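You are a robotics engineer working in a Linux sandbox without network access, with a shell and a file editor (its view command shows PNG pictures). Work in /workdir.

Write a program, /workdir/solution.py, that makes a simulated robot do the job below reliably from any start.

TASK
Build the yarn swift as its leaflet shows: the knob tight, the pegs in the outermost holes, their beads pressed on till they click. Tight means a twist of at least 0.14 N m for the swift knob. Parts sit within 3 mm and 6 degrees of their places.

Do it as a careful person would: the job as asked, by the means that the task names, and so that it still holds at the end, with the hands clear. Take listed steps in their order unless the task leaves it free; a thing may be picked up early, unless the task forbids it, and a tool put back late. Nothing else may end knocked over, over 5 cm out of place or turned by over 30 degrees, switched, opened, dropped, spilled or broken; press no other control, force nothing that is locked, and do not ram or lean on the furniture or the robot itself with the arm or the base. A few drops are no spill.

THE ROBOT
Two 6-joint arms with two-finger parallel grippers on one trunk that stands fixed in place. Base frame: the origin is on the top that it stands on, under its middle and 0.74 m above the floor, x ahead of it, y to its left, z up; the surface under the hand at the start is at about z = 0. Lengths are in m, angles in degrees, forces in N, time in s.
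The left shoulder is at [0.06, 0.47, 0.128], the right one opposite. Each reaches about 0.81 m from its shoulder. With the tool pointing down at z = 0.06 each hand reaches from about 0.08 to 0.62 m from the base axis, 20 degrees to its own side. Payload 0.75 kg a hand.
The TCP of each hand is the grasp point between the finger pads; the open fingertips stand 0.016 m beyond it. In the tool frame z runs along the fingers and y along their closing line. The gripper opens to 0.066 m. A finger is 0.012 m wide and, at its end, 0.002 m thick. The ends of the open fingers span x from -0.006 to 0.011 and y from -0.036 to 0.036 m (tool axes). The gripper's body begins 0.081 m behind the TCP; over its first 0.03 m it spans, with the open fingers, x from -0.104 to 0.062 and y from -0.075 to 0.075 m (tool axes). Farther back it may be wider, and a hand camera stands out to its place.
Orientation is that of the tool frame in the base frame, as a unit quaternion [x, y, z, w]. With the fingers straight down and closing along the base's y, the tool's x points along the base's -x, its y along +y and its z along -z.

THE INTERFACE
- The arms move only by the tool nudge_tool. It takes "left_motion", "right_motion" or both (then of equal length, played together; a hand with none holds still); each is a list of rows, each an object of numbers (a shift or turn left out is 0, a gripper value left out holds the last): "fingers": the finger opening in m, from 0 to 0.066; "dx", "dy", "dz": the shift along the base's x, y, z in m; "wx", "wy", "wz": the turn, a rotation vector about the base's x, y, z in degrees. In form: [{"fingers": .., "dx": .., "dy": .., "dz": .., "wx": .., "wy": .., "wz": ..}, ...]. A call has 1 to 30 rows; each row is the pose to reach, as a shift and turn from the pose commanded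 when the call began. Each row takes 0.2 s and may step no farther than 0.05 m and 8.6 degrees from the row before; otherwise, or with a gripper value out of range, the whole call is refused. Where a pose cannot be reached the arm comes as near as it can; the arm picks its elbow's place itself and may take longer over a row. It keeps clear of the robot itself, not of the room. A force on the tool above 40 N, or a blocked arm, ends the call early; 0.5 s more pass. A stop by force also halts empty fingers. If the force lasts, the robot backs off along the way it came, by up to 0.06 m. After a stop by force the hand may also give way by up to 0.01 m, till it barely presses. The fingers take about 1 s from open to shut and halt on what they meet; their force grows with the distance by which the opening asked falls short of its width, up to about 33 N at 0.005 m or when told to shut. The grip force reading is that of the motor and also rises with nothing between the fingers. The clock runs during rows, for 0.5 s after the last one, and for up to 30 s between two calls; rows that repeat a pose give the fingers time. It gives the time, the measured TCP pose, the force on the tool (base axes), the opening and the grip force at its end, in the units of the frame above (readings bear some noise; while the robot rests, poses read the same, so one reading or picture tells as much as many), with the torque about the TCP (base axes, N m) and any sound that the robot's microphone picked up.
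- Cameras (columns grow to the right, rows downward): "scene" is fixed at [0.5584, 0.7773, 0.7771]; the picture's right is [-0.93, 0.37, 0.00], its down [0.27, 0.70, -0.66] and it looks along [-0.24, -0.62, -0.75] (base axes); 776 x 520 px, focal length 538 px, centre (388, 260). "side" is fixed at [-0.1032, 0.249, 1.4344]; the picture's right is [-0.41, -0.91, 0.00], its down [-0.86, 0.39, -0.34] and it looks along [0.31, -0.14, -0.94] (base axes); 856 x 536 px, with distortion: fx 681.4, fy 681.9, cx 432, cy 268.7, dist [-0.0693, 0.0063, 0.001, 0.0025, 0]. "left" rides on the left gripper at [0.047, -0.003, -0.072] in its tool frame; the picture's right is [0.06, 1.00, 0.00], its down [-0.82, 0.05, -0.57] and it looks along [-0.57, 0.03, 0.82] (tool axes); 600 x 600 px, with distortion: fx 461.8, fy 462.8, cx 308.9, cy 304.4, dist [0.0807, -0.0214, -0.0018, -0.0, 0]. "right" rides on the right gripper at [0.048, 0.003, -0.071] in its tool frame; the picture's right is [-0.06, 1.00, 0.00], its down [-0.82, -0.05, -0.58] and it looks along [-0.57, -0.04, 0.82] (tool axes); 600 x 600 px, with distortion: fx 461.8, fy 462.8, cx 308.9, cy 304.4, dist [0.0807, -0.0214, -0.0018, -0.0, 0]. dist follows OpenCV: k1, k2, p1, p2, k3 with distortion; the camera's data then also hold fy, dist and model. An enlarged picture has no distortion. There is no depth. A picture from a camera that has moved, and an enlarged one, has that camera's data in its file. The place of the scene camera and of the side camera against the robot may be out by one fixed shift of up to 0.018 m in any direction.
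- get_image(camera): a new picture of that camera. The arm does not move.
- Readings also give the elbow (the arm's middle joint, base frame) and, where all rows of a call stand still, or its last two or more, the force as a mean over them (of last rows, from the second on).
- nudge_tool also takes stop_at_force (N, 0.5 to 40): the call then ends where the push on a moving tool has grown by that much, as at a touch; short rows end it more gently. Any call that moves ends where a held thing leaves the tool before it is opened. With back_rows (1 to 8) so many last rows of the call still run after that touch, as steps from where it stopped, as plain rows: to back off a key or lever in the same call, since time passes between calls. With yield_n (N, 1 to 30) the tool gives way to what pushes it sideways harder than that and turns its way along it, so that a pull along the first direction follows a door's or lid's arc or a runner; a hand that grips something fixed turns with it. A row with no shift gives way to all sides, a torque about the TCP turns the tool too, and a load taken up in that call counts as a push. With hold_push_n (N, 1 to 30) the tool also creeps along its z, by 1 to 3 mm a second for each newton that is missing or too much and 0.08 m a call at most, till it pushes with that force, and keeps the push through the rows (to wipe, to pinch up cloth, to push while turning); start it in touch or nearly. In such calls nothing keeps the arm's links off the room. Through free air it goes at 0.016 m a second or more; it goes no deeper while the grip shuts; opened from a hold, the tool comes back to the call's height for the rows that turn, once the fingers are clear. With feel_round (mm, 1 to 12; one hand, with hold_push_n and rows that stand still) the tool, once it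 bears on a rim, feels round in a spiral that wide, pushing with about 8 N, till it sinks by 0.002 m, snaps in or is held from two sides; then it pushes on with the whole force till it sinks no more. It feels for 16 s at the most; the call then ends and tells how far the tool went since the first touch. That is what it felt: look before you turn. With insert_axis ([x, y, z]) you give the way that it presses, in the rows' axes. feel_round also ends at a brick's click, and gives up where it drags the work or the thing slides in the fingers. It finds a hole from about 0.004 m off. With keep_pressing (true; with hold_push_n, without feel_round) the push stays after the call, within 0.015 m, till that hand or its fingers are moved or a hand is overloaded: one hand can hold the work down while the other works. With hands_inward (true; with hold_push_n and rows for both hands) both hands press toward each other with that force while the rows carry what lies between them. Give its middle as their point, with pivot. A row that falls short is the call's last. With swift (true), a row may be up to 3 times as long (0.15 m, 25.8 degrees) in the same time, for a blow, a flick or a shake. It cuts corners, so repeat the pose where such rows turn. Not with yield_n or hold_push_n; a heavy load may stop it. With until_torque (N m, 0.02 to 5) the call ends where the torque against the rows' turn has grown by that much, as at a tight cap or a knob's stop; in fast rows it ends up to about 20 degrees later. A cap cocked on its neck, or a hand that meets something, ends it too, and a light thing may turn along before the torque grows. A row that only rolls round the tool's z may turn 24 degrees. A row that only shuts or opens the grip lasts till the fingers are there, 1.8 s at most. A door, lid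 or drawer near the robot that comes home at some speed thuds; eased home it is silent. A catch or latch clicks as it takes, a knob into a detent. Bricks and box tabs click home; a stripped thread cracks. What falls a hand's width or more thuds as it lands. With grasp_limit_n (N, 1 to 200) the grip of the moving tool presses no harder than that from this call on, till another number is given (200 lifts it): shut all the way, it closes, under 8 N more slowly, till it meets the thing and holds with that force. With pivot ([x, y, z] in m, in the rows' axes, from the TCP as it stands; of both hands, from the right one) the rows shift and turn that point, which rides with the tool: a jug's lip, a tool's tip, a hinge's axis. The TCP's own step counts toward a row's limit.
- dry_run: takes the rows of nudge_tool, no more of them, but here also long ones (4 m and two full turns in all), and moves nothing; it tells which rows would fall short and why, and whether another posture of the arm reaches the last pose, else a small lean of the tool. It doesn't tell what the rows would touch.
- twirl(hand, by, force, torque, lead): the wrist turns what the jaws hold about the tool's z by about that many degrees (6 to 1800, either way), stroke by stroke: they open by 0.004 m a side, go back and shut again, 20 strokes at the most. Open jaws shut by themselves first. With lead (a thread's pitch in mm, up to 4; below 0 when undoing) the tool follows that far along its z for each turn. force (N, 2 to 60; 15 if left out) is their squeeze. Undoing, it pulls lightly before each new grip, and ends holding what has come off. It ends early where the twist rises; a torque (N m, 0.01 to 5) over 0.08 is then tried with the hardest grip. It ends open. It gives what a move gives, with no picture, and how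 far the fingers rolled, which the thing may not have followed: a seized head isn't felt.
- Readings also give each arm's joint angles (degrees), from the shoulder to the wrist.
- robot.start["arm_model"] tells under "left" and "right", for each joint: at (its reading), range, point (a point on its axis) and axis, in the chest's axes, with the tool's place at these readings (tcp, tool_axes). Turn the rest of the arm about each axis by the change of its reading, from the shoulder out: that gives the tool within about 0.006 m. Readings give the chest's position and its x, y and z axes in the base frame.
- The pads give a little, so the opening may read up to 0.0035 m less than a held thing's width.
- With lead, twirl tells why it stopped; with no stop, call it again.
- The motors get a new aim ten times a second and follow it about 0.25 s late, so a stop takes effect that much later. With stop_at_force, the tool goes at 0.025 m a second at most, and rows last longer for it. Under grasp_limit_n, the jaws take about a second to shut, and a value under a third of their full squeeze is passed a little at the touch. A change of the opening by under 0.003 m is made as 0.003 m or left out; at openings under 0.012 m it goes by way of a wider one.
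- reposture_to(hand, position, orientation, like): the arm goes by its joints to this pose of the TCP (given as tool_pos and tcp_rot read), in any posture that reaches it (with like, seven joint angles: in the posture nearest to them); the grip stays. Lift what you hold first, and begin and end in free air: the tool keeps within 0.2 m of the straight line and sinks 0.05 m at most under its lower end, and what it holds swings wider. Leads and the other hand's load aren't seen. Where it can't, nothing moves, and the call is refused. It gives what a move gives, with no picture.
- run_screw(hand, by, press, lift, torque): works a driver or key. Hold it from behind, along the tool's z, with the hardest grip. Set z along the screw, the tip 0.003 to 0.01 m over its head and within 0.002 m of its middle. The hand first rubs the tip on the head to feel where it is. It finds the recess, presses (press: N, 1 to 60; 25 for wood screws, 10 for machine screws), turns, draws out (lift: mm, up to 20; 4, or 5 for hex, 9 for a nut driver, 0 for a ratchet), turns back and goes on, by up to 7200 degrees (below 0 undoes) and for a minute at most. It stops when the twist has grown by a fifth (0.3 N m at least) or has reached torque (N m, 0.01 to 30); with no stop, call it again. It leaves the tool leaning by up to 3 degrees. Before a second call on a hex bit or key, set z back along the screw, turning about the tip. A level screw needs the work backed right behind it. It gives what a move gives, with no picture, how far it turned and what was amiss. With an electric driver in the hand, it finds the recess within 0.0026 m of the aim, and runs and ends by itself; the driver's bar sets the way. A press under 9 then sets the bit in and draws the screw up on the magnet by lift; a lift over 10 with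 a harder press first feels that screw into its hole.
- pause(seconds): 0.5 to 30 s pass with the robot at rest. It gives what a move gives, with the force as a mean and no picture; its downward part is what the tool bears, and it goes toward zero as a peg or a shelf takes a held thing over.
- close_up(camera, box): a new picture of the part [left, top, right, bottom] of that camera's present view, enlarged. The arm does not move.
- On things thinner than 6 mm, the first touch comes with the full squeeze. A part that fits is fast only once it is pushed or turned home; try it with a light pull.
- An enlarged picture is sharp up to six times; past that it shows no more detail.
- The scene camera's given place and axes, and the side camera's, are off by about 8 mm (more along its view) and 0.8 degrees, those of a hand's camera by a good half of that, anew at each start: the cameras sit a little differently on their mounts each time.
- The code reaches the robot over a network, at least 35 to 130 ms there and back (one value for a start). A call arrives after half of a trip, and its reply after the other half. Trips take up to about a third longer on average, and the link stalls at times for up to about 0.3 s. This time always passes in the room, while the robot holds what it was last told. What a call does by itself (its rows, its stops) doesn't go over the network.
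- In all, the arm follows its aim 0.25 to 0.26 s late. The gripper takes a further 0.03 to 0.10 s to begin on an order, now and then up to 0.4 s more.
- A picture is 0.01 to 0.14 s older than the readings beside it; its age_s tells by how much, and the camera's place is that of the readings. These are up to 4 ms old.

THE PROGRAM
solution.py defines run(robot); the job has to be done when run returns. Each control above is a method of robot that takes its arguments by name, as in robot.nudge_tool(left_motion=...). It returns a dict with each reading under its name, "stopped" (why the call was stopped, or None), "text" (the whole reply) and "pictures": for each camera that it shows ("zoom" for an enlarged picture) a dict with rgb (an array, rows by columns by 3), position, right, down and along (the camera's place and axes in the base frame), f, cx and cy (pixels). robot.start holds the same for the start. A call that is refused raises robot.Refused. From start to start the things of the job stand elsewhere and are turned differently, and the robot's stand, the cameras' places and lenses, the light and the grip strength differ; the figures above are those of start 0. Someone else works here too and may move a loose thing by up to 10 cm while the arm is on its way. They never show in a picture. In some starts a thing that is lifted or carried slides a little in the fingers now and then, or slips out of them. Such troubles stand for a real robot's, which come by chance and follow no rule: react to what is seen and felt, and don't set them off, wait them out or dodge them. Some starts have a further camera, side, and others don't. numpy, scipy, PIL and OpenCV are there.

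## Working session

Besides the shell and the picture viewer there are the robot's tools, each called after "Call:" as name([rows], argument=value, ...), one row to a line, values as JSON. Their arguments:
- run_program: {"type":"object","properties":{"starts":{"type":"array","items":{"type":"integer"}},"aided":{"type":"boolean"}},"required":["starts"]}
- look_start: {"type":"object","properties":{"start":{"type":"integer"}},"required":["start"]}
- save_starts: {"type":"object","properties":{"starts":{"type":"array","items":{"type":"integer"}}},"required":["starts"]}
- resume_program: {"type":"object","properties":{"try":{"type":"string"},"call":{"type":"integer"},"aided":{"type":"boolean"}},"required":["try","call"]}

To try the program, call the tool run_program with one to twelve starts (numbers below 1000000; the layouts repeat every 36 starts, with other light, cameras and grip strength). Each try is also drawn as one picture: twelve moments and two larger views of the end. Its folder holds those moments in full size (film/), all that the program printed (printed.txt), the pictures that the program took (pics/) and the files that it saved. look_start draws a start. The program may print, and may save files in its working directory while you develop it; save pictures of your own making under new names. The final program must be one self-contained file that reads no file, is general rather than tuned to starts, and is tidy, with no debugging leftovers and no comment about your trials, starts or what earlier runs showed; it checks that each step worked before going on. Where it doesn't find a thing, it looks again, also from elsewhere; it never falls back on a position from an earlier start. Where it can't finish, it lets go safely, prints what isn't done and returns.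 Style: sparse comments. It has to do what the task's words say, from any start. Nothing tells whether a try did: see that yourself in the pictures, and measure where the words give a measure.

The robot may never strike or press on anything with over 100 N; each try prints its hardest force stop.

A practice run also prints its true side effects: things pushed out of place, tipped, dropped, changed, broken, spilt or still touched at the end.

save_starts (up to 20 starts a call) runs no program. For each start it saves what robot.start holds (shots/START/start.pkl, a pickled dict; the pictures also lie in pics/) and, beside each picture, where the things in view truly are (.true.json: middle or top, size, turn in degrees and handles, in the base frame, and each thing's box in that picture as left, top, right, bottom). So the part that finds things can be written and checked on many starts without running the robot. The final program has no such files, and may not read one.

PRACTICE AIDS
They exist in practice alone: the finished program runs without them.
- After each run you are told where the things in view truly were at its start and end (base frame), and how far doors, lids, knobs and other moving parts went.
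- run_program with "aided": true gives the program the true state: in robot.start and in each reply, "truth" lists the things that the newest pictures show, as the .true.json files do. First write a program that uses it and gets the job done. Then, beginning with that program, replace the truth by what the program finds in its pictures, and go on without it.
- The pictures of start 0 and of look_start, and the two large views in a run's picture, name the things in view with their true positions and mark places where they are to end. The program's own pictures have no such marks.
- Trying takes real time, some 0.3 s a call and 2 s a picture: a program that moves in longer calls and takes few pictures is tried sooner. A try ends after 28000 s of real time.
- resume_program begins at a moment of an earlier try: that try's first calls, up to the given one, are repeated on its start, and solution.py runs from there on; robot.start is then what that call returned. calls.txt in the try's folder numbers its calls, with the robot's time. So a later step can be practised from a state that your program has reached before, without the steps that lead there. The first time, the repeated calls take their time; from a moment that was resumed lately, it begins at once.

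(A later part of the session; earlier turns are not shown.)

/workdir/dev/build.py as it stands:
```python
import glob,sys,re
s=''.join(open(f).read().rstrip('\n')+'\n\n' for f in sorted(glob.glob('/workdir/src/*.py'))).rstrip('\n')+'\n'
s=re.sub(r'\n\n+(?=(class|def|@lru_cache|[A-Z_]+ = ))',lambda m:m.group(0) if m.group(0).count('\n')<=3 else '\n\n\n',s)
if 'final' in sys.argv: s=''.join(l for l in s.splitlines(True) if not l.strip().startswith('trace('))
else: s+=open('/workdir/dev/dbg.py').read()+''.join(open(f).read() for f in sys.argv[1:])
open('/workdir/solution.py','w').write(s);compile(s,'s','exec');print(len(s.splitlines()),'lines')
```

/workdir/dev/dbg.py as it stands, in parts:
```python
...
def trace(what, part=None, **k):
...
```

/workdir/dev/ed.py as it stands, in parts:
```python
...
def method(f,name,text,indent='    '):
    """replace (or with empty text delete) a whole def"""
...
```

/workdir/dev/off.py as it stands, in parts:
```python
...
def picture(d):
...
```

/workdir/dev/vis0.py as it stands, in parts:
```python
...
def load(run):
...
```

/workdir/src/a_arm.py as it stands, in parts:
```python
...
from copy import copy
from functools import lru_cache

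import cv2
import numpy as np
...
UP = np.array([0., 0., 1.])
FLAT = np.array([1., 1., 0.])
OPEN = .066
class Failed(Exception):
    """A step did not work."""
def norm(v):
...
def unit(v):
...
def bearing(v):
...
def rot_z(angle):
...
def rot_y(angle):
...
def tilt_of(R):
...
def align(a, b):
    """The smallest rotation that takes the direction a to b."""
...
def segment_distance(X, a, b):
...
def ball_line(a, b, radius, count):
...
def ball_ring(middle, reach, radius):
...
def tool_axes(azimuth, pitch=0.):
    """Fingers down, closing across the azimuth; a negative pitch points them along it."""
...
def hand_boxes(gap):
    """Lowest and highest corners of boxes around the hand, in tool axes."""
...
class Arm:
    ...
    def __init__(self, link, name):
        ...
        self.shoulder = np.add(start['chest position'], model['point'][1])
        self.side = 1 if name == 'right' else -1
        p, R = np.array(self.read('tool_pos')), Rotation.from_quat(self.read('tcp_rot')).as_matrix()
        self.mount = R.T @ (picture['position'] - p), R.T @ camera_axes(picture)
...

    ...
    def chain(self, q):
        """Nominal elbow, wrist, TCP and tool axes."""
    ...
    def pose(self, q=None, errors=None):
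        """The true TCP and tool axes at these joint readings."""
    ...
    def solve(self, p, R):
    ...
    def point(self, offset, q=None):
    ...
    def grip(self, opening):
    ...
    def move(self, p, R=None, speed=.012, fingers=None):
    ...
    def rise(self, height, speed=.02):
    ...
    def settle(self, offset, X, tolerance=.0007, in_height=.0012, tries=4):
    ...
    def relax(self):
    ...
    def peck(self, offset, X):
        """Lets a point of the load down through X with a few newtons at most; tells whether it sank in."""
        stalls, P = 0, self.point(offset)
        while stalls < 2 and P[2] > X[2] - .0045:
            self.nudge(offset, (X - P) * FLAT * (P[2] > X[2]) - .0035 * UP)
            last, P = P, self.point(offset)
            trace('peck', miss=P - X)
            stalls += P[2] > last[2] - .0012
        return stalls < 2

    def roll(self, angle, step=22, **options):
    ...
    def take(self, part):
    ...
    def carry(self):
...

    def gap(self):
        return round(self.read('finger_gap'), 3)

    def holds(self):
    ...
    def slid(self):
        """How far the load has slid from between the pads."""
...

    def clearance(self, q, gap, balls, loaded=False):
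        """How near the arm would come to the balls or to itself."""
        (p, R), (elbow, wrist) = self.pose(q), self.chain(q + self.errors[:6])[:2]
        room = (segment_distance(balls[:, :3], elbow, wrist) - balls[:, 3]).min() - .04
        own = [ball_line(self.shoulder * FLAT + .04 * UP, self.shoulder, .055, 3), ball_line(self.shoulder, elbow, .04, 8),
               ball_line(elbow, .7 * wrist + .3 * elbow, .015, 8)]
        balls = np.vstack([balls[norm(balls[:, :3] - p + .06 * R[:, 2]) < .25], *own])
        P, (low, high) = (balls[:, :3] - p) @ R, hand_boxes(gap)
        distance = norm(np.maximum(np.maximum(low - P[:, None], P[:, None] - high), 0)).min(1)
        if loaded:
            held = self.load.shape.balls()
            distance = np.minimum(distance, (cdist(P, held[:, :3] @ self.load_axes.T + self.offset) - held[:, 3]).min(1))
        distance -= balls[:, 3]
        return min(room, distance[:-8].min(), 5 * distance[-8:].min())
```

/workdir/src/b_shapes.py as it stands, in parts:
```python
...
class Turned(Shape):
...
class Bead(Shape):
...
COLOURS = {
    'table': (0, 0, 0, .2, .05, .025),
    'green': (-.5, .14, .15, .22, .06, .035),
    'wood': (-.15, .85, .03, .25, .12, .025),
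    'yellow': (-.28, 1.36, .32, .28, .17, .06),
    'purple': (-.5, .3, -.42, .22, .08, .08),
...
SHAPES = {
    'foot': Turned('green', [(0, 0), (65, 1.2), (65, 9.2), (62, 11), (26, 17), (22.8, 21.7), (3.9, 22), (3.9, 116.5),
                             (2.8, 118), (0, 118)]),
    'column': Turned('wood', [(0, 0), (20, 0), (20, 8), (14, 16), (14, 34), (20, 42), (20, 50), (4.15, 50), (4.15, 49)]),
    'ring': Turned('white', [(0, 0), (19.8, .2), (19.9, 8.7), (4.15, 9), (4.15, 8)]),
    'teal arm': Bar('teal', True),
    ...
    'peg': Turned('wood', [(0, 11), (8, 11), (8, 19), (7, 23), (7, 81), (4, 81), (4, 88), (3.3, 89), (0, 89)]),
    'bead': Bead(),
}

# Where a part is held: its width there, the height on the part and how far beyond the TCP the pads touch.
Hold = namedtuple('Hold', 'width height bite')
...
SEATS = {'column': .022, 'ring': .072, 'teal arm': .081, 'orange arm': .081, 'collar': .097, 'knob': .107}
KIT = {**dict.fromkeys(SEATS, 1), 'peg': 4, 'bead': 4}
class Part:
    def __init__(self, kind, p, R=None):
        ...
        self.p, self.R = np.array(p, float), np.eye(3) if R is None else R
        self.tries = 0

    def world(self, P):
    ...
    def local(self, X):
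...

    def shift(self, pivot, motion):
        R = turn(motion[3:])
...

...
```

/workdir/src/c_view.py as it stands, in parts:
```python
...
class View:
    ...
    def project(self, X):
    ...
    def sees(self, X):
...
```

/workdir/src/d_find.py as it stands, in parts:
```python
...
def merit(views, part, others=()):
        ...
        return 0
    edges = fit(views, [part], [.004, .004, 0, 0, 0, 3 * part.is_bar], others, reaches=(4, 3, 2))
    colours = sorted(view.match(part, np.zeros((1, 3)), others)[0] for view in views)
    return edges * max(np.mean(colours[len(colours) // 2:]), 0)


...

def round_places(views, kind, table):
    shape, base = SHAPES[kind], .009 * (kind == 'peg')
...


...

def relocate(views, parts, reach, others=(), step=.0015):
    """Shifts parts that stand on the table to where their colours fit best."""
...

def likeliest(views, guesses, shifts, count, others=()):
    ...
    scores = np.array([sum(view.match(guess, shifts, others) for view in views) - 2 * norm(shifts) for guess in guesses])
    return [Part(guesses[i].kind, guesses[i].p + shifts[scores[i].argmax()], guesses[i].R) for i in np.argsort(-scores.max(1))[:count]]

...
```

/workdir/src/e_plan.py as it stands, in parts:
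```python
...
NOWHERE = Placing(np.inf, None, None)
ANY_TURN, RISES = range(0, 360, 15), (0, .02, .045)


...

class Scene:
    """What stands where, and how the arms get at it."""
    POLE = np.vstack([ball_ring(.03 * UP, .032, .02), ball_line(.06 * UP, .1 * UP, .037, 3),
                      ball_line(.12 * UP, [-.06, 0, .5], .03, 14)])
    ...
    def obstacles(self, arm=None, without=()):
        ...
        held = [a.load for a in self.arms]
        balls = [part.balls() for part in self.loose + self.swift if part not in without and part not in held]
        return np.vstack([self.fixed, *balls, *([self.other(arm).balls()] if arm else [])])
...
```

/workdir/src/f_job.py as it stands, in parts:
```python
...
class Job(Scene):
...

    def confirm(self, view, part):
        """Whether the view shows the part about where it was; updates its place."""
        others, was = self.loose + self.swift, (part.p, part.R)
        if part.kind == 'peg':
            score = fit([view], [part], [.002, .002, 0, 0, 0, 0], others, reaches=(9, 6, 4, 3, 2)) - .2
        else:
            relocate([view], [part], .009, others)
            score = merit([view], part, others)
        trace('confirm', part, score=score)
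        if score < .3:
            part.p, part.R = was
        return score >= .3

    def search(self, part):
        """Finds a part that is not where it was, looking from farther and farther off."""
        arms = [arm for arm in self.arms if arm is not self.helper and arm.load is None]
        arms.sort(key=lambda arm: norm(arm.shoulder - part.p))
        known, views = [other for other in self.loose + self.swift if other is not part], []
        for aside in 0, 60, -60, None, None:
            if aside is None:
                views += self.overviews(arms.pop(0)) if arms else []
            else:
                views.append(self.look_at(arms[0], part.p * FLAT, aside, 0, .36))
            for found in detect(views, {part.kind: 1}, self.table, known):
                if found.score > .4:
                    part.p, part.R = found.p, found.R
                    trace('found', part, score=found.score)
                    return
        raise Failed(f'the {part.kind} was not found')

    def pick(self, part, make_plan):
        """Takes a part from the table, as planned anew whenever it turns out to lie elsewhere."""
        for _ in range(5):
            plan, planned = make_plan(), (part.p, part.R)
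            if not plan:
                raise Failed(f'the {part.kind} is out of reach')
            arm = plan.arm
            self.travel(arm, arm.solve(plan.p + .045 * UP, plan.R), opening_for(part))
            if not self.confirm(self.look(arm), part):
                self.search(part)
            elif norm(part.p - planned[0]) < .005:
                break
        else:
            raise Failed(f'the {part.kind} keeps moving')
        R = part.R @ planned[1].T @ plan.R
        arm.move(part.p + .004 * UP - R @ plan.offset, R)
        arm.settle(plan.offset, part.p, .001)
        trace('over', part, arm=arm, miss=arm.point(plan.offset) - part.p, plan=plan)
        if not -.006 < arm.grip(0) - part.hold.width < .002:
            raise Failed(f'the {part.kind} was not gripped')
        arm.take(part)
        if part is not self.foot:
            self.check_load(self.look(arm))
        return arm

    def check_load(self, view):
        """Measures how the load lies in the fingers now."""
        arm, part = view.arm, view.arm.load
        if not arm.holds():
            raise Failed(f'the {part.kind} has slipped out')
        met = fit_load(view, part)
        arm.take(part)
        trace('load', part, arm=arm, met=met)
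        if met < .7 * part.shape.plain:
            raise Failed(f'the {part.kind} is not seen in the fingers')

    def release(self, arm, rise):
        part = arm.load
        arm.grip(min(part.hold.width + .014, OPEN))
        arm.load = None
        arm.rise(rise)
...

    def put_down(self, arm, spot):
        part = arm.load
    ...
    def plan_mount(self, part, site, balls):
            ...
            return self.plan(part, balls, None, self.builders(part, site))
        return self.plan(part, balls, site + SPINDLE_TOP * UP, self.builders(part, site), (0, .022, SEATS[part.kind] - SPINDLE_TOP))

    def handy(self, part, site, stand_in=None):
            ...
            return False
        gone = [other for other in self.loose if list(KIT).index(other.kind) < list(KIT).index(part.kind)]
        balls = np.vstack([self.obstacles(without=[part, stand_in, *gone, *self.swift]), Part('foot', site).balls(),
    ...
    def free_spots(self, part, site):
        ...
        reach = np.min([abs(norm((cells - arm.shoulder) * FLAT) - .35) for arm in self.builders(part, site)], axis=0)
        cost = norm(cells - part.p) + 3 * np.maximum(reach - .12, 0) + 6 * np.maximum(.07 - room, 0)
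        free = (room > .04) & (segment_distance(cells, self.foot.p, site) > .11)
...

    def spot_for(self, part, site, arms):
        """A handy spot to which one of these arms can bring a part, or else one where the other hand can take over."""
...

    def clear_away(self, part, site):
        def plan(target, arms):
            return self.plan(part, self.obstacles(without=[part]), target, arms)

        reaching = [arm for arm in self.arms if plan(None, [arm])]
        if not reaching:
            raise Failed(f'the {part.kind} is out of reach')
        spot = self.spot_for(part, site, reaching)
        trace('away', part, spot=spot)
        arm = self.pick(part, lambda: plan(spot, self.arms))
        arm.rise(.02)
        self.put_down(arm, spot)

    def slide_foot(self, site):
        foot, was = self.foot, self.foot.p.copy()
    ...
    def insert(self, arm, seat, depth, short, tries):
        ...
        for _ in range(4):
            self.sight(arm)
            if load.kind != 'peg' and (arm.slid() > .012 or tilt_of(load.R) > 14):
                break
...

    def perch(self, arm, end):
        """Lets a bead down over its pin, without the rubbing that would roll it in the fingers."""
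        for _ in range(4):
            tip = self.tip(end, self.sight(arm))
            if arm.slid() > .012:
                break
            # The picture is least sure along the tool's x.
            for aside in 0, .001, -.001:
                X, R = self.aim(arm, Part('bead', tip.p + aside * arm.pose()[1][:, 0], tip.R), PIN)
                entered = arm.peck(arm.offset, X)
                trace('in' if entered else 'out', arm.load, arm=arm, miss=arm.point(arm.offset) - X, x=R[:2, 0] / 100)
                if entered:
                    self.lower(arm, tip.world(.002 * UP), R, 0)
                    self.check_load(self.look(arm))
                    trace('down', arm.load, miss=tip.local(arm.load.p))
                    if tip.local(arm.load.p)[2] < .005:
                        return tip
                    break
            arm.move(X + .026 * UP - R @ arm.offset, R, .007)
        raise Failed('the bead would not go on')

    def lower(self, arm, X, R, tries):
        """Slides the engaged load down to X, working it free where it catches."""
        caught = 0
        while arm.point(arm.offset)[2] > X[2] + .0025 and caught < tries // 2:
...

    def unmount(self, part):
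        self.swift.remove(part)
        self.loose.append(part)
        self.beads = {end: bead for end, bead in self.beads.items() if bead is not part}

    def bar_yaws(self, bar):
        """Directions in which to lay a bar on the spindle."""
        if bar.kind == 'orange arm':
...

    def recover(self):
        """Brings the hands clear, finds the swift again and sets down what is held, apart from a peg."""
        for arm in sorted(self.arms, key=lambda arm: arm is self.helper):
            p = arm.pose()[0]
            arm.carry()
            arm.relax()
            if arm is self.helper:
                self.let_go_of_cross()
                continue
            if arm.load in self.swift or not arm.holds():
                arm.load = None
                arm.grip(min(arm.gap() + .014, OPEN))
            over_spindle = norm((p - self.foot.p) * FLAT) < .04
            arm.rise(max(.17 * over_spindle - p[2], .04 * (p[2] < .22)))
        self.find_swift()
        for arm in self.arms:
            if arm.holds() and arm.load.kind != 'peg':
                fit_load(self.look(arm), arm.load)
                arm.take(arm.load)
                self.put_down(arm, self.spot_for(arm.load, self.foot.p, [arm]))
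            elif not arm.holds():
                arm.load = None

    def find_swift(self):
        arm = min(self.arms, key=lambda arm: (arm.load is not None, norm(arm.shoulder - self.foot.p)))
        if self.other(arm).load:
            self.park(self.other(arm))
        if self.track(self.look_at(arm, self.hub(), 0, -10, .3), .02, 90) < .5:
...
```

View /workdir/view/m.png

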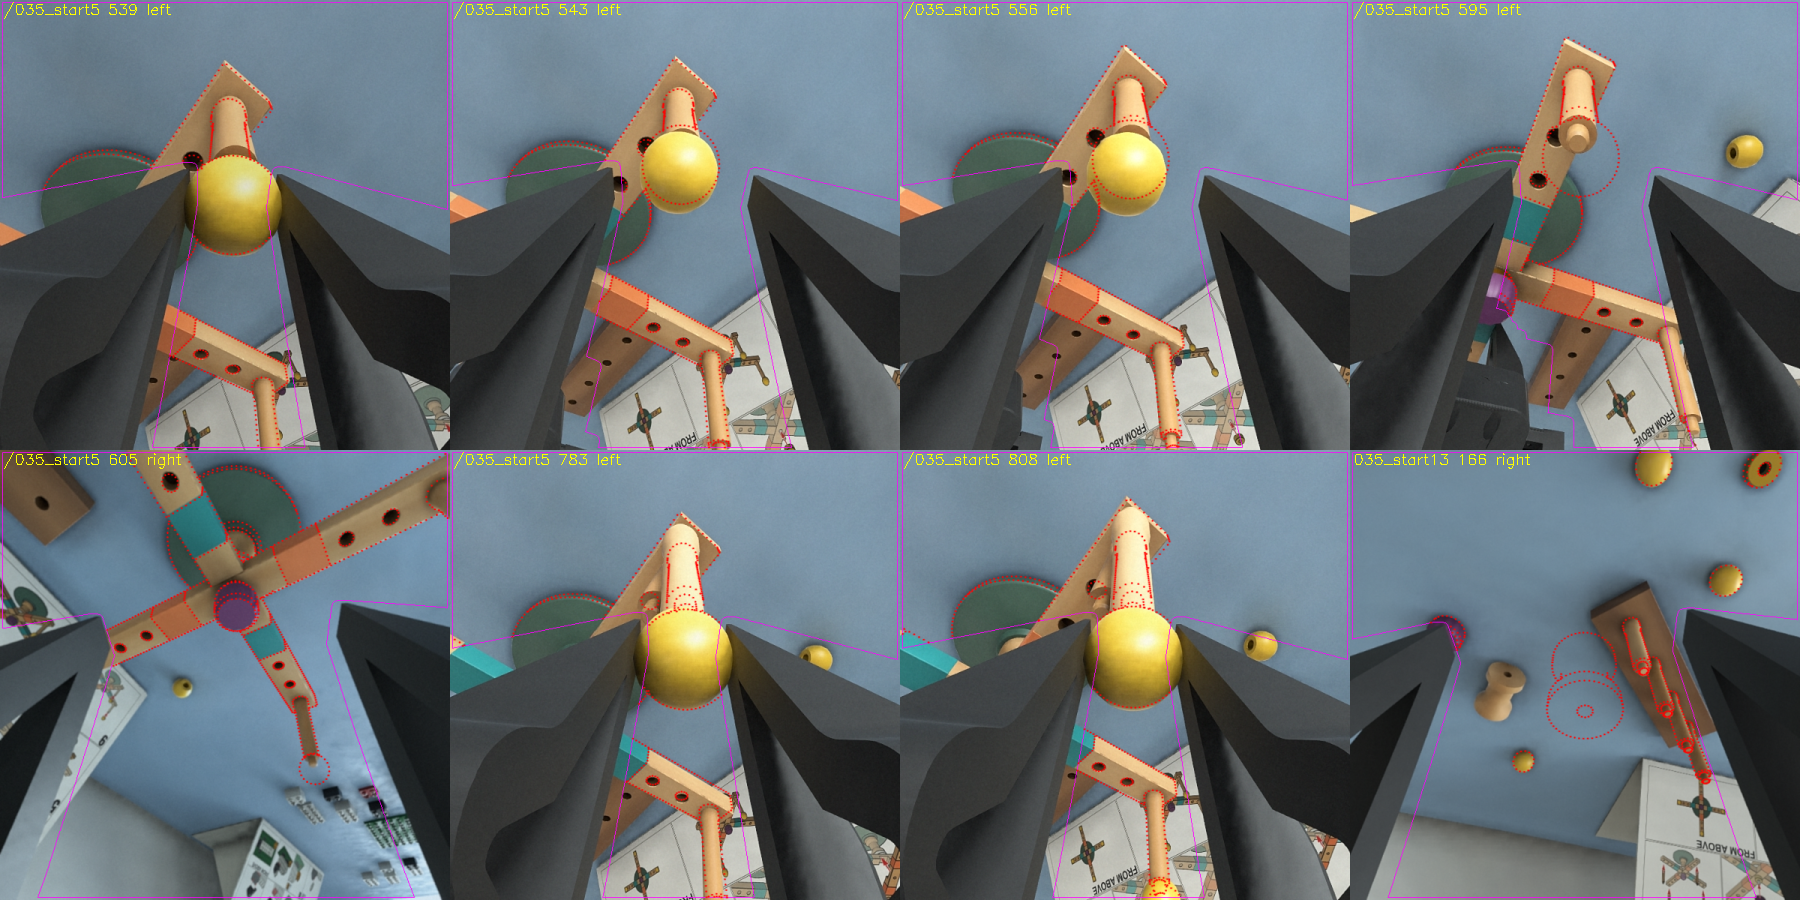

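```bash
cd /workdir; cat > /tmp/e.py <<'E'
import sys; sys.path.insert(0,'dev'); from ed import *
# ---- arm
method(A,'clearance','''
    def clearance(self, q, gap, balls, loaded=False):
        """How near the arm would come to the balls, to the table or to itself."""
        (p, R), (low, high) = self.pose(q), hand_boxes(gap)
        elbow, wrist, p0, R0 = self.chain(q)
        room = (segment_distance(balls[:, :3], *self.chain(q + self.errors[:6])[:2]) - balls[:, 3]).min() - .04
        above = p[2] + np.minimum(low * R[2], high * R[2])[-4:].sum(1).min()
        own = np.vstack([self.base, ball_line(self.shoulder, elbow, .04, 8), ball_line(elbow, .7 * wrist + .3 * elbow, .015, 8)])
        balls = balls[norm(balls[:, :3] - p + .06 * R[:, 2]) < .25]
        P = np.vstack([(balls[:, :3] - p) @ R, (own[:, :3] - p0) @ R0])
        distance = norm(np.maximum(np.maximum(low - P[:, None], P[:, None] - high), 0)).min(1)
        if loaded:
            held = self.load.shape.balls()
            distance = np.minimum(distance, (cdist(P, held[:, :3] @ self.load_axes.T + self.offset) - held[:, 3]).min(1))
        distance -= np.r_[balls[:, 3], own[:, 3]]
        return min(room, above, distance[:-8].min(), 5 * distance[-8:].min())
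''')
sub(A,"        self.side = 1 if name == 'right' else -1\n","""        self.base = np.vstack([ball_ring(self.shoulder * FLAT + .05 * UP, .09, .03), [*self.shoulder, .055]])
        self.side = 1 if name == 'right' else -1
""")
sub(A,"            stalls += P[2] > last[2] - .0012\n","            stalls += P[2] > max(last[2] - .0019, X[2] - .003)\n")
sub(A,"        stalls, P = 0, self.point(offset)\n        while stalls < 2 and P[2] > X[2] - .0045:\n","        stalls, P = 0, self.point(offset)\n        for _ in range(8):\n            if stalls == 2 or P[2] < X[2] - .0045:\n                break\n")
sub(A,"        return stalls < 2\n","        return P[2] < X[2] - .003\n")
sub(A,"""    def gap(self):""","""    def middle(self):
        \"\"\"The middle of the load, in tool axes.\"\"\"
        return self.offset + self.load_axes[:, 2] * self.load.shape.height / 2

    def gap(self):""")
# ---- shapes
sub(B,"""    'bead': Bead(),
}
""","""    'bead': Bead(),
}
PEG_WITH_TENON = Turned('wood', [(0, 0), (4.2, 0), (4.9, 1), (4.9, 11), *SHAPES['peg'].profile[1:] * 1000])
""")
sub(B,"        self.tries = 0\n","        self.tries, self.lost, self.unsure = 0, False, False\n")
sub(B,"""    def shift(self, pivot, motion):""","""    def middle(self):
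        return self.world(UP * self.shape.height / 2)

    def fallen(self):
        return tilt_of(self.R) > 25

    def moved(self, shift):
        part = copy(self)
        part.p = self.p + shift
        return part

    def lay(self, spot, toward, tilt):
        \"\"\"Rests the part on the table, with its axis tilted toward a bearing.\"\"\"
        self.shape = PEG_WITH_TENON if self.kind == 'peg' else self.shape
        self.R, half = rot_z(toward) @ rot_y(tilt), self.shape.height / 2
        self.p = spot * FLAT + UP * (self.shape.radius if tilt % 180 else half) - self.R[:, 2] * half
        return self

    def shift(self, pivot, motion):""")
# ---- finding
sub(D,"    edges = fit(views, [part], [.004, .004, 0, 0, 0, 3 * part.is_bar], others, reaches=(4, 3, 2))\n",
"""    swing = 3 * (part.is_bar or part.fallen() and part.kind != 'bead')
    edges = fit(views, [part], [.004, .004, 0, 0, 0, swing], others, part.middle(), reaches=(6, 4, 3, 2)[not swing:])
""")
method(D,'round_places','''
def round_places(views, models, table):
    """Likely places of a part that rests as one of these models does at the origin."""
    model, cells = models[0], np.mgrid[-.1:.75:.0025, -.7:.7:.0025, 0:1].reshape(3, -1).T
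    cells = cells[table.at(table.room, cells) > 0]
    inner = cells + UP * (.012 if model.kind == 'foot' else model.middle()[2] * 1.2)
    total = np.zeros((len(models), len(cells)))
    for view in views:
        coloured = cv2.dilate(view.classes[..., list(COLOURS).index(model.shape.colour)], np.ones((9, 9))) * view.free
        likely = np.flatnonzero((view.at(coloured, view.project(inner)) > 150) & (norm(cells - view.p) < .7))
        tiles = np.floor(cells[likely] / .08) @ [100, 1, 0]
        for tile in np.unique(tiles):
            members = likely[tiles == tile]
            middle = cells[members].mean(0)
            total[:, members] += np.maximum([view.match(m.moved(middle), cells[members] - middle) for m in models], 0) ** 2
    return [models[total[:, i].argmax()].moved(cells[i]) for i in peaks(cells, total.max(0), .2, .02)[:12]]
''',indent='')
method(D,'detect','''
def detect(views, wanted, table, known=(), fallen=False):
    """Finds the wanted number of each kind of part on the table, apart from the known ones."""
    places = []
    for kind in sorted(set(wanted) | ({'bead', 'collar'} if {'bead', 'collar'} & set(wanted) else set())):
        model = Part(kind, .009 * UP * (kind == 'peg'))
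        places += bar_places(views, kind, table) if model.is_bar else round_places(views, [model], table)
        if fallen and kind in wanted and kind not in ('foot', 'bead') and not model.is_bar:
            places += round_places(views, [copy(model).lay(0, toward, 90) for toward in range(0, 180, 10)], table)
    for place in places:
        place.score = merit(views, place, known)
    taken = []
    for place in sorted(places, key=lambda place: -place.score):
        if place.score > .18 and all(norm((place.middle() - other.middle())[:2]) > .015 or other.p[2] > .03
                                     for other in [*known, *taken]):
            taken.append(place)
    return [place for kind, count in wanted.items() for place in [t for t in taken if t.kind == kind][:count]]


def find_bore(views, part, others):
    """The direction in which the views show the dark bore of a bead or of the knob, or None."""
    is_bead = part.kind == 'bead'
    ways = unit(np.random.default_rng(0).normal(size=(4000, 3))) if is_bead else np.array([part.R[:, 2], -part.R[:, 2]])
    across = unit(np.cross(ways, [.3, .9, .1]))
    around = np.array([np.cos(a) * across + np.sin(a) * np.cross(ways, across) for a in np.arange(12) * np.pi / 6])
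    scores = np.zeros(len(ways))
    for view in views:
        seen = copy(part)
        if merit([view], seen, others) < .2:
            continue
        centres = seen.middle() + ways * part.shape.height / 2
        light = np.log(cv2.GaussianBlur(view.rgb.max(2), (0, 0), 1) + 10.)
        inner, outer = (view.at(light, view.project(X)) for X in (centres + .0028 * around, centres + .006 * around))
        facing = (unit(view.p - centres) * ways).sum(1)
        darkness = np.percentile(outer, 25, axis=0) - np.percentile(inner, 75, axis=0)
        scores += np.maximum(darkness, 0) * (facing > .35) * view.sees(centres)
    trace('bore', part, score=scores.max(), way=ways[scores.argmax()] / 1000)
    return ways[scores.argmax()] if scores.max() > .25 else None
''',indent='')
sub(D,"    return [Part(guesses[i].kind, guesses[i].p + shifts[scores[i].argmax()], guesses[i].R) for i in np.argsort(-scores.max(1))[:count]]","    return [guesses[i].moved(shifts[scores[i].argmax()]) for i in np.argsort(-scores.max(1))[:count]]")
# ---- planning
method(E,'plan','''
    def grasp(self, arm, part, pitch, turns, balls):
        """The best of these turns for taking a part with the hand so pitched."""
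        R, touch = tool_axes(0, pitch), np.array([.002 * (part.kind != 'knob'), 0, part.hold.bite])
        X = part.world(UP * part.hold.height)
        X[2] = max(X[2], tips_below(touch, R) + .0015)
        cost, p, R = self.placing(arm, X, touch, R, opening_for(part), balls, turns)
        return Plan(cost + abs(pitch) / 12, arm, p, R, None if R is None else (part.p - p) @ R)

    def plan(self, part, balls, target=None, arms=None, rises=RISES, pitches=PITCHES):
        """The best arm and grip to take a standing part from among the balls and bring it to a target, or None."""
        plans, there = [], self.obstacles(without=[part, *self.swift])
        turns = bearing(part.R[:, 0]) + np.array([0, 180]) if part.is_bar else ANY_TURN
        for arm in arms or self.arms:
            for pitch in pitches:
                if any(plan.cost < abs(pitch) / 12 for plan in plans):
                    continue
                plan = self.grasp(arm, part, pitch, turns, balls)
                if plan.cost < np.inf and target is not None:
                    placing = self.placing(arm, target, plan.offset, tool_axes(0, pitch), opening_for(part), there, rises=rises)
                    plan = plan._replace(cost=plan.cost + placing.cost)
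                plans.append(plan)
        return best_of(plans)

    def plan_turn(self, part, arms):
        """A grip for a fallen part from which the hand can turn it as far upright as may be, or None."""
        balls, tilt, plans = self.obstacles(without=[part]), tilt_of(part.R), []
        for arm, pitch, side in product(arms, range(-50, 41, 10), (1, -1)):
            swing = (50 - pitch) * (side < 0) if part.kind == 'peg' else 45 + side * (pitch + 5)
            swing = swing if part.kind == 'bead' else 90 * (swing >= 90)
            plan = self.grasp(arm, part, pitch, ANY_TURN if tilt > 170 else [bearing(side * part.R[:, 2])], balls)
            plans.append(plan._replace(cost=plan.cost + max(tilt - swing, 0) / 6))
        return best_of(plans)

    def resting(self, arm, spot, tilt):
        """Where the hand rests its load on a spot; one that stays tilted points sideways, to be taken again."""
        axis = tool_axes(0) @ arm.load_axes[:, 2]
        part = copy(arm.load).lay(spot, bearing(axis), tilt)
        R = align(axis, part.R[:, 2]) @ tool_axes(0)
        X = spot + UP * max(part.middle()[2], tips_below(arm.middle(), R) + .001)
        sideways = bearing(spot - arm.shoulder) - bearing(axis) + np.r_[60:121:15, 240:301:15]
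        return self.placing(arm, X, arm.middle(), R, opening_for(part), self.obstacles(arm), sideways if tilt else ANY_TURN)
''')
sub(E,"ANY_TURN, RISES = range(0, 360, 15), (0, .02, .045)\n","ANY_TURN, RISES, PITCHES = range(0, 360, 15), (0, .02, .045), (0, -10, -20, -30, -40, 15, 30)\n")
sub(E,"""

class Scene:""","""

def tips_below(point, R):
    \"\"\"How far the fingertips reach below a point of the hand.\"\"\"
    return max(R[2] @ (point - (x, 0, .016)) for x in (-.004, .008))


def hover(R):
    \"\"\"How far above a part the hand can be and still have it in the picture.\"\"\"
    return .028 if R[2, 0] < -.6 else .045


def best_of(plans):
    return min((plan for plan in plans if plan.cost < np.inf), key=lambda plan: plan.cost, default=None)


class Scene:""")
sub(A,"from functools import lru_cache\n","from functools import lru_cache\nfrom itertools import product\n")
# ---- job
method(F,'confirm','''
    def confirm(self, view, part):
        """Whether the view shows the part about where it was; updates its place."""
        others, guesses = [other for other in self.loose + self.swift if other is not part], [copy(part)]
        if part.kind == 'peg' and not part.fallen():
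            scores = [fit([view], guesses, [.002, .002, 0, 0, 0, 0], others, reaches=(9, 6, 4, 3, 2)) - .2]
        else:
            relocate([view], guesses, .009, others)
            if part.kind == 'peg':
                guesses.append(end_for_end(guesses[0]))
            scores = [merit([view], guess, others) - .03 * k for k, guess in enumerate(guesses)]
        best = guesses[np.argmax(scores)]
        trace('confirm', best, score=max(scores), both=np.array(scores) / 1000)
        if max(scores) >= .3:
            part.p, part.R = best.p, best.R
        return max(scores) >= .3

    def lookouts(self, X):
        arms = [arm for arm in self.arms if arm is not self.helper and arm.load is None]
        return sorted(arms, key=lambda arm: abs(norm((arm.shoulder - X) * FLAT) - .3))
''')
method(F,'search','''
    def search(self, part):
        """Finds a part that is not where it was, standing or fallen, looking from farther and farther off."""
        spot, arms = part.middle() * FLAT, self.lookouts(part.p)
        known, views = [other for other in self.loose + self.swift if other is not part], []
        for aside in 0, 60, -60, None, None:
            if aside is None:
                views += self.overviews(arms.pop(0)) if arms else []
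            else:
                views.append(self.look_at(arms[0], spot, aside, 0, .36))
            for found in detect(views, {part.kind: 1}, self.table, known, True):
                trace('found', found, score=found.score)
                if found.score > .4 and len(views) > part.lost:
                    if found.kind == 'peg' and found.fallen():
                        found = max(found, end_for_end(found), key=lambda guess: merit(views, guess, known))
                    part.p, part.R, part.shape, part.lost = found.p, found.R, found.shape, False
                    return
        raise Failed(f'the {part.kind} was not found')

    def examine(self, part):
        """Looks all round a bead or the knob for its bore, to learn which way up it lies."""
        arm, spot = self.lookouts(part.p)[0], part.middle()
        views = [self.look_at(arm, spot, aside, -20, .18) for aside in (-110, 0, 110)]
        bore = find_bore(views, part, [other for other in self.loose + self.swift if other is not part])
        part.unsure = bore is None and part.kind == 'bead' and not part.fallen()
        if bore is not None:
            part.lay(spot, bearing(-bore), round(tilt_of(align(UP, -bore))) if abs(bore[2]) < .999 else 180)
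        elif part.unsure:
            # A quarter turn brings the bore into sight.
            part.lay(spot, bearing(spot - arm.shoulder) + 90, 90)
''')
method(F,'pick','''
    def pick(self, part, make_plan):
        """Takes a part from the table; one that has fallen over is stood up first, apart from a peg."""
        for _ in range(7):
            if part.unsure:
                self.examine(part)
            arm = self.grab(part, lambda: self.plan_turn(part, self.lookouts(part.p)) if part.fallen() else make_plan())
            mountable = part.kind == 'peg' and arm.load_axes[2, 2] < -.5 and arm in self.builders(part, self.foot.p)
            if mountable or not part.fallen():
                return arm
            arm.rise(.03)
            self.put_down(arm)
        raise Failed(f'the {part.kind} does not stand up')

    def grab(self, part, make_plan):
        """Grips a part as planned, and plans anew whenever it turns out to lie elsewhere."""
        for _ in range(5):
            plan, planned = make_plan(), copy(part)
            if not plan:
                raise Failed(f'the {part.kind} is out of reach')
            arm = plan.arm
            self.travel(arm, arm.solve(plan.p + hover(plan.R) * UP, plan.R), opening_for(part))
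            if not self.confirm(self.look(arm), part):
                self.search(part)
            elif norm(part.p - planned.p) < .005:
                break
        else:
            raise Failed(f'the {part.kind} keeps moving')
        R = part.R @ planned.R.T @ plan.R
        pads = plan.offset + plan.R.T @ planned.R[:, 2] * part.hold.height
        X = part.world(UP * part.hold.height)
        arm.move(X + .004 * UP - R @ pads, R)
        arm.settle(pads, X, .001)
        trace('over', part, arm=arm, miss=arm.point(pads) - X, plan=plan)
        if norm(arm.point(pads) - X) > .006:
            raise Failed(f'the hand does not get down to the {part.kind}')
        if not -.006 < arm.grip(0) - part.hold.width < .002:
            raise Failed(f'the {part.kind} was not gripped')
        arm.take(part)
        if part is not self.foot:
            self.check_load(self.look(arm))
        return arm
''')
method(F,'put_down','''
    def put_down(self, arm, *spots):
        """Sets the load on the table, as upright as the hand can turn it."""
        part, leaning = arm.load, tilt_of(tool_axes(0) @ arm.load_axes)
        tilts = {'bead': [0, *range(30, 181, 15)], 'peg': [90]}.get(part.kind, [0, 90, 180])
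        choices = ((self.resting(arm, spot, tilt), spot, tilt) for tilt in tilts if abs(tilt - leaning) < 56
                   for spot in chain(spots, self.spots_for(part, self.foot.p, [arm])))
        placing, spot, tilt = next((choice for choice in choices if choice[0].cost < 8), (NOWHERE, None, None))
        if placing is NOWHERE:
            raise Failed(f'no room to put the {part.kind} down')
        self.travel(arm, arm.solve(placing.p + .03 * UP, placing.R))
        self.check_load(self.look(arm))
        goal = copy(part).lay(spot, bearing(part.R[:, 2]), tilt)
        R = self.upright(arm, goal.R[:, 2])
        X = spot + UP * max(goal.middle()[2], tips_below(arm.middle(), R) + .001)
        arm.move(X + .003 * UP - R @ arm.middle(), R)
        arm.settle(arm.middle(), X - .001 * UP, .003)
        arm.carry()
        trace('put', part, arm=arm, tilt=tilt, cost=placing.cost, miss=part.middle() - X, pitch=180 - tilt_of(R))
        part.lay(part.middle(), bearing(part.R[:, 2 if tilt else 0]), tilt)
        part.unsure |= part.kind == 'bead' and tilt > 0
        self.release(arm, hover(R))
        if not self.confirm(self.look(arm), part):
            self.search(part)
''')
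sub(A,"from itertools import product\n","from itertools import chain, product\n")
sub(F,"self.builders(part, site), (0, .022, SEATS[part.kind] - SPINDLE_TOP))","self.builders(part, site),\n                         (0, .022, SEATS[part.kind] - SPINDLE_TOP), [0] if part.kind == 'knob' else PITCHES)")
sub(F,"        gone = [other for other in self.loose if list(KIT)","        if part.fallen():\n            return False\n        gone = [other for other in self.loose if list(KIT)")
sub(F,"6 * np.maximum(.07 - room, 0)","6 * np.maximum(.07 + .06 * part.fallen() - room, 0)")
method(F,'spot_for','''
    def spots_for(self, part, site, arms):
        """Handy spots to which one of these arms can bring a part, then those where the other hand can take over."""
        def within(arms, spot):
            return any(norm((spot - arm.shoulder) * FLAT) < (.55 if part.kind == 'knob' else .66) for arm in arms)

        def can_bring(spot):
            return arms[0].load is part or part.fallen() or self.plan(part, balls, spot, arms)

        balls, taker = self.obstacles(without=[part]), [self.other(arms[0])]
        spots = [spot for spot in self.free_spots(part, site) if within(arms, spot)]
        outer = [spot for spot in spots if norm(spot - site) > SWEEP + .06 and within(self.builders(part, site), spot)]
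        for spot in outer[:40]:
            if self.handy(Part(part.kind, spot, rot_z(bearing(part.R[:, 0]))), site, part) and can_bring(spot):
                yield spot
        for spot in [spot for spot in spots if len(arms) == 1 and within(taker, spot)][:40]:
            if can_bring(spot) and self.plan(Part(part.kind, spot), balls, None, taker):
                yield spot
''')
method(F,'clear_away','''
    def clear_away(self, part, site):
        def plan(target, arms):
            return self.plan(part, self.obstacles(without=[part]), target, arms)

        reaching = [arm for arm in self.arms if part.fallen() or plan(None, [arm])]
        spot = next(self.spots_for(part, site, reaching), None) if reaching else None
        if spot is None:
            raise Failed(f'the {part.kind} cannot be cleared away')
        trace('away', part, spot=spot)
        arm = self.pick(part, lambda: plan(spot, self.arms))
        arm.rise(.02)
        self.put_down(arm, spot)
''')
sub(D,"def relocate(","""def end_for_end(part):
    return copy(part).shift(part.middle(), np.r_[0, 0, 0, 0, 0, 180])


def relocate(""")
method(F,'sight','''
    def sight(self, arm, needed=.5):
        """Measures the load and the swift in one picture."""
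        view = self.look(arm)
        self.check_load(view)
        if self.track(view, 0, 3) < needed and self.track(view, .012, 12) < needed:
            raise Failed('the swift is not where it was')
        return view
''')
sub(F,"                self.sight(arm)\n                miss = seat()","                self.sight(arm, .25)\n                miss = seat()")
method(F,'perch','''
    def perch(self, arm, end):
        """Lets a bead down over its pin, without the rubbing that would roll it in the fingers."""
        bead, tip = arm.load, self.tip(end, self.sight(arm))
        depth = arm.offset[2]
        # The picture is least sure along the tool's x.
        for aside in 0, .001, -.001, 0, .0005, -.0005:
            if arm.slid() > .012 or bead.unsure:
                break
            X, R = self.aim(arm, tip.moved(aside * arm.pose()[1][:, 0]), PIN)
            entered = arm.peck(arm.offset, X)
            trace('in' if entered else 'out', bead, arm=arm, miss=arm.point(arm.offset) - X, x=R[:2, 0] / 100)
            if entered:
                self.lower(arm, tip.world(.002 * UP), R, 0)
                self.check_load(self.look(arm))
                trace('down', bead, miss=tip.local(bead.p))
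                if tip.local(bead.p)[2] < .005 and abs(arm.offset[2] - depth) < .0013:
                    return tip
            arm.move(X + .026 * UP - R @ arm.offset, R, .007)
            tip = self.tip(end, self.sight(arm))
            bead.unsure = abs(arm.offset[2] - depth) > .0013
        bead.unsure |= bead.tries > 1
        raise Failed('the bead would not go on')
''')
method(F,'unmount','''
    def unmount(self, part):
        self.swift.remove(part)
        self.loose.append(part)
        self.beads = {end: bead for end, bead in self.beads.items() if bead is not part}
        part.lost = True
''')
method(F,'recover','''
    def recover(self):
        """Brings the hands clear, finds the swift and what was lost, and sets down what is held, apart from a peg."""
        for arm in sorted(self.arms, key=lambda arm: arm is self.helper):
            p = arm.pose()[0]
            arm.carry()
            arm.relax()
            if arm is self.helper:
                self.let_go_of_cross()
                continue
            if arm.load in self.swift or not arm.holds():
                if arm.load in self.loose:
                    arm.load.lost = True
                arm.load = None
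                arm.grip(min(arm.gap() + .014, OPEN))
            over_spindle = norm((p - self.foot.p) * FLAT) < .04
            arm.rise(max(.17 * over_spindle - p[2], .04 * (p[2] < .22)))
        self.find_swift()
        for arm in self.arms:
            if arm.load:
                self.check_load(self.look(arm))
                if arm.load.kind != 'peg':
                    self.put_down(arm)
        for part in [part for part in self.loose if part.lost]:
            part.unsure = part.kind in ('bead', 'knob')
            self.search(part)
''')
sub(E,"        balls = [part.balls() for part in self.loose + self.swift if part not in without and part not in held]","        balls = [part.balls() for part in self.loose + self.swift if part not in without and part not in held and not part.lost]")
E
python3 /tmp/e.py; grep -n "spot_for\|self.chain\b" src/f_job.py; python3 dev/build.py
```

```text
2101 lines
```

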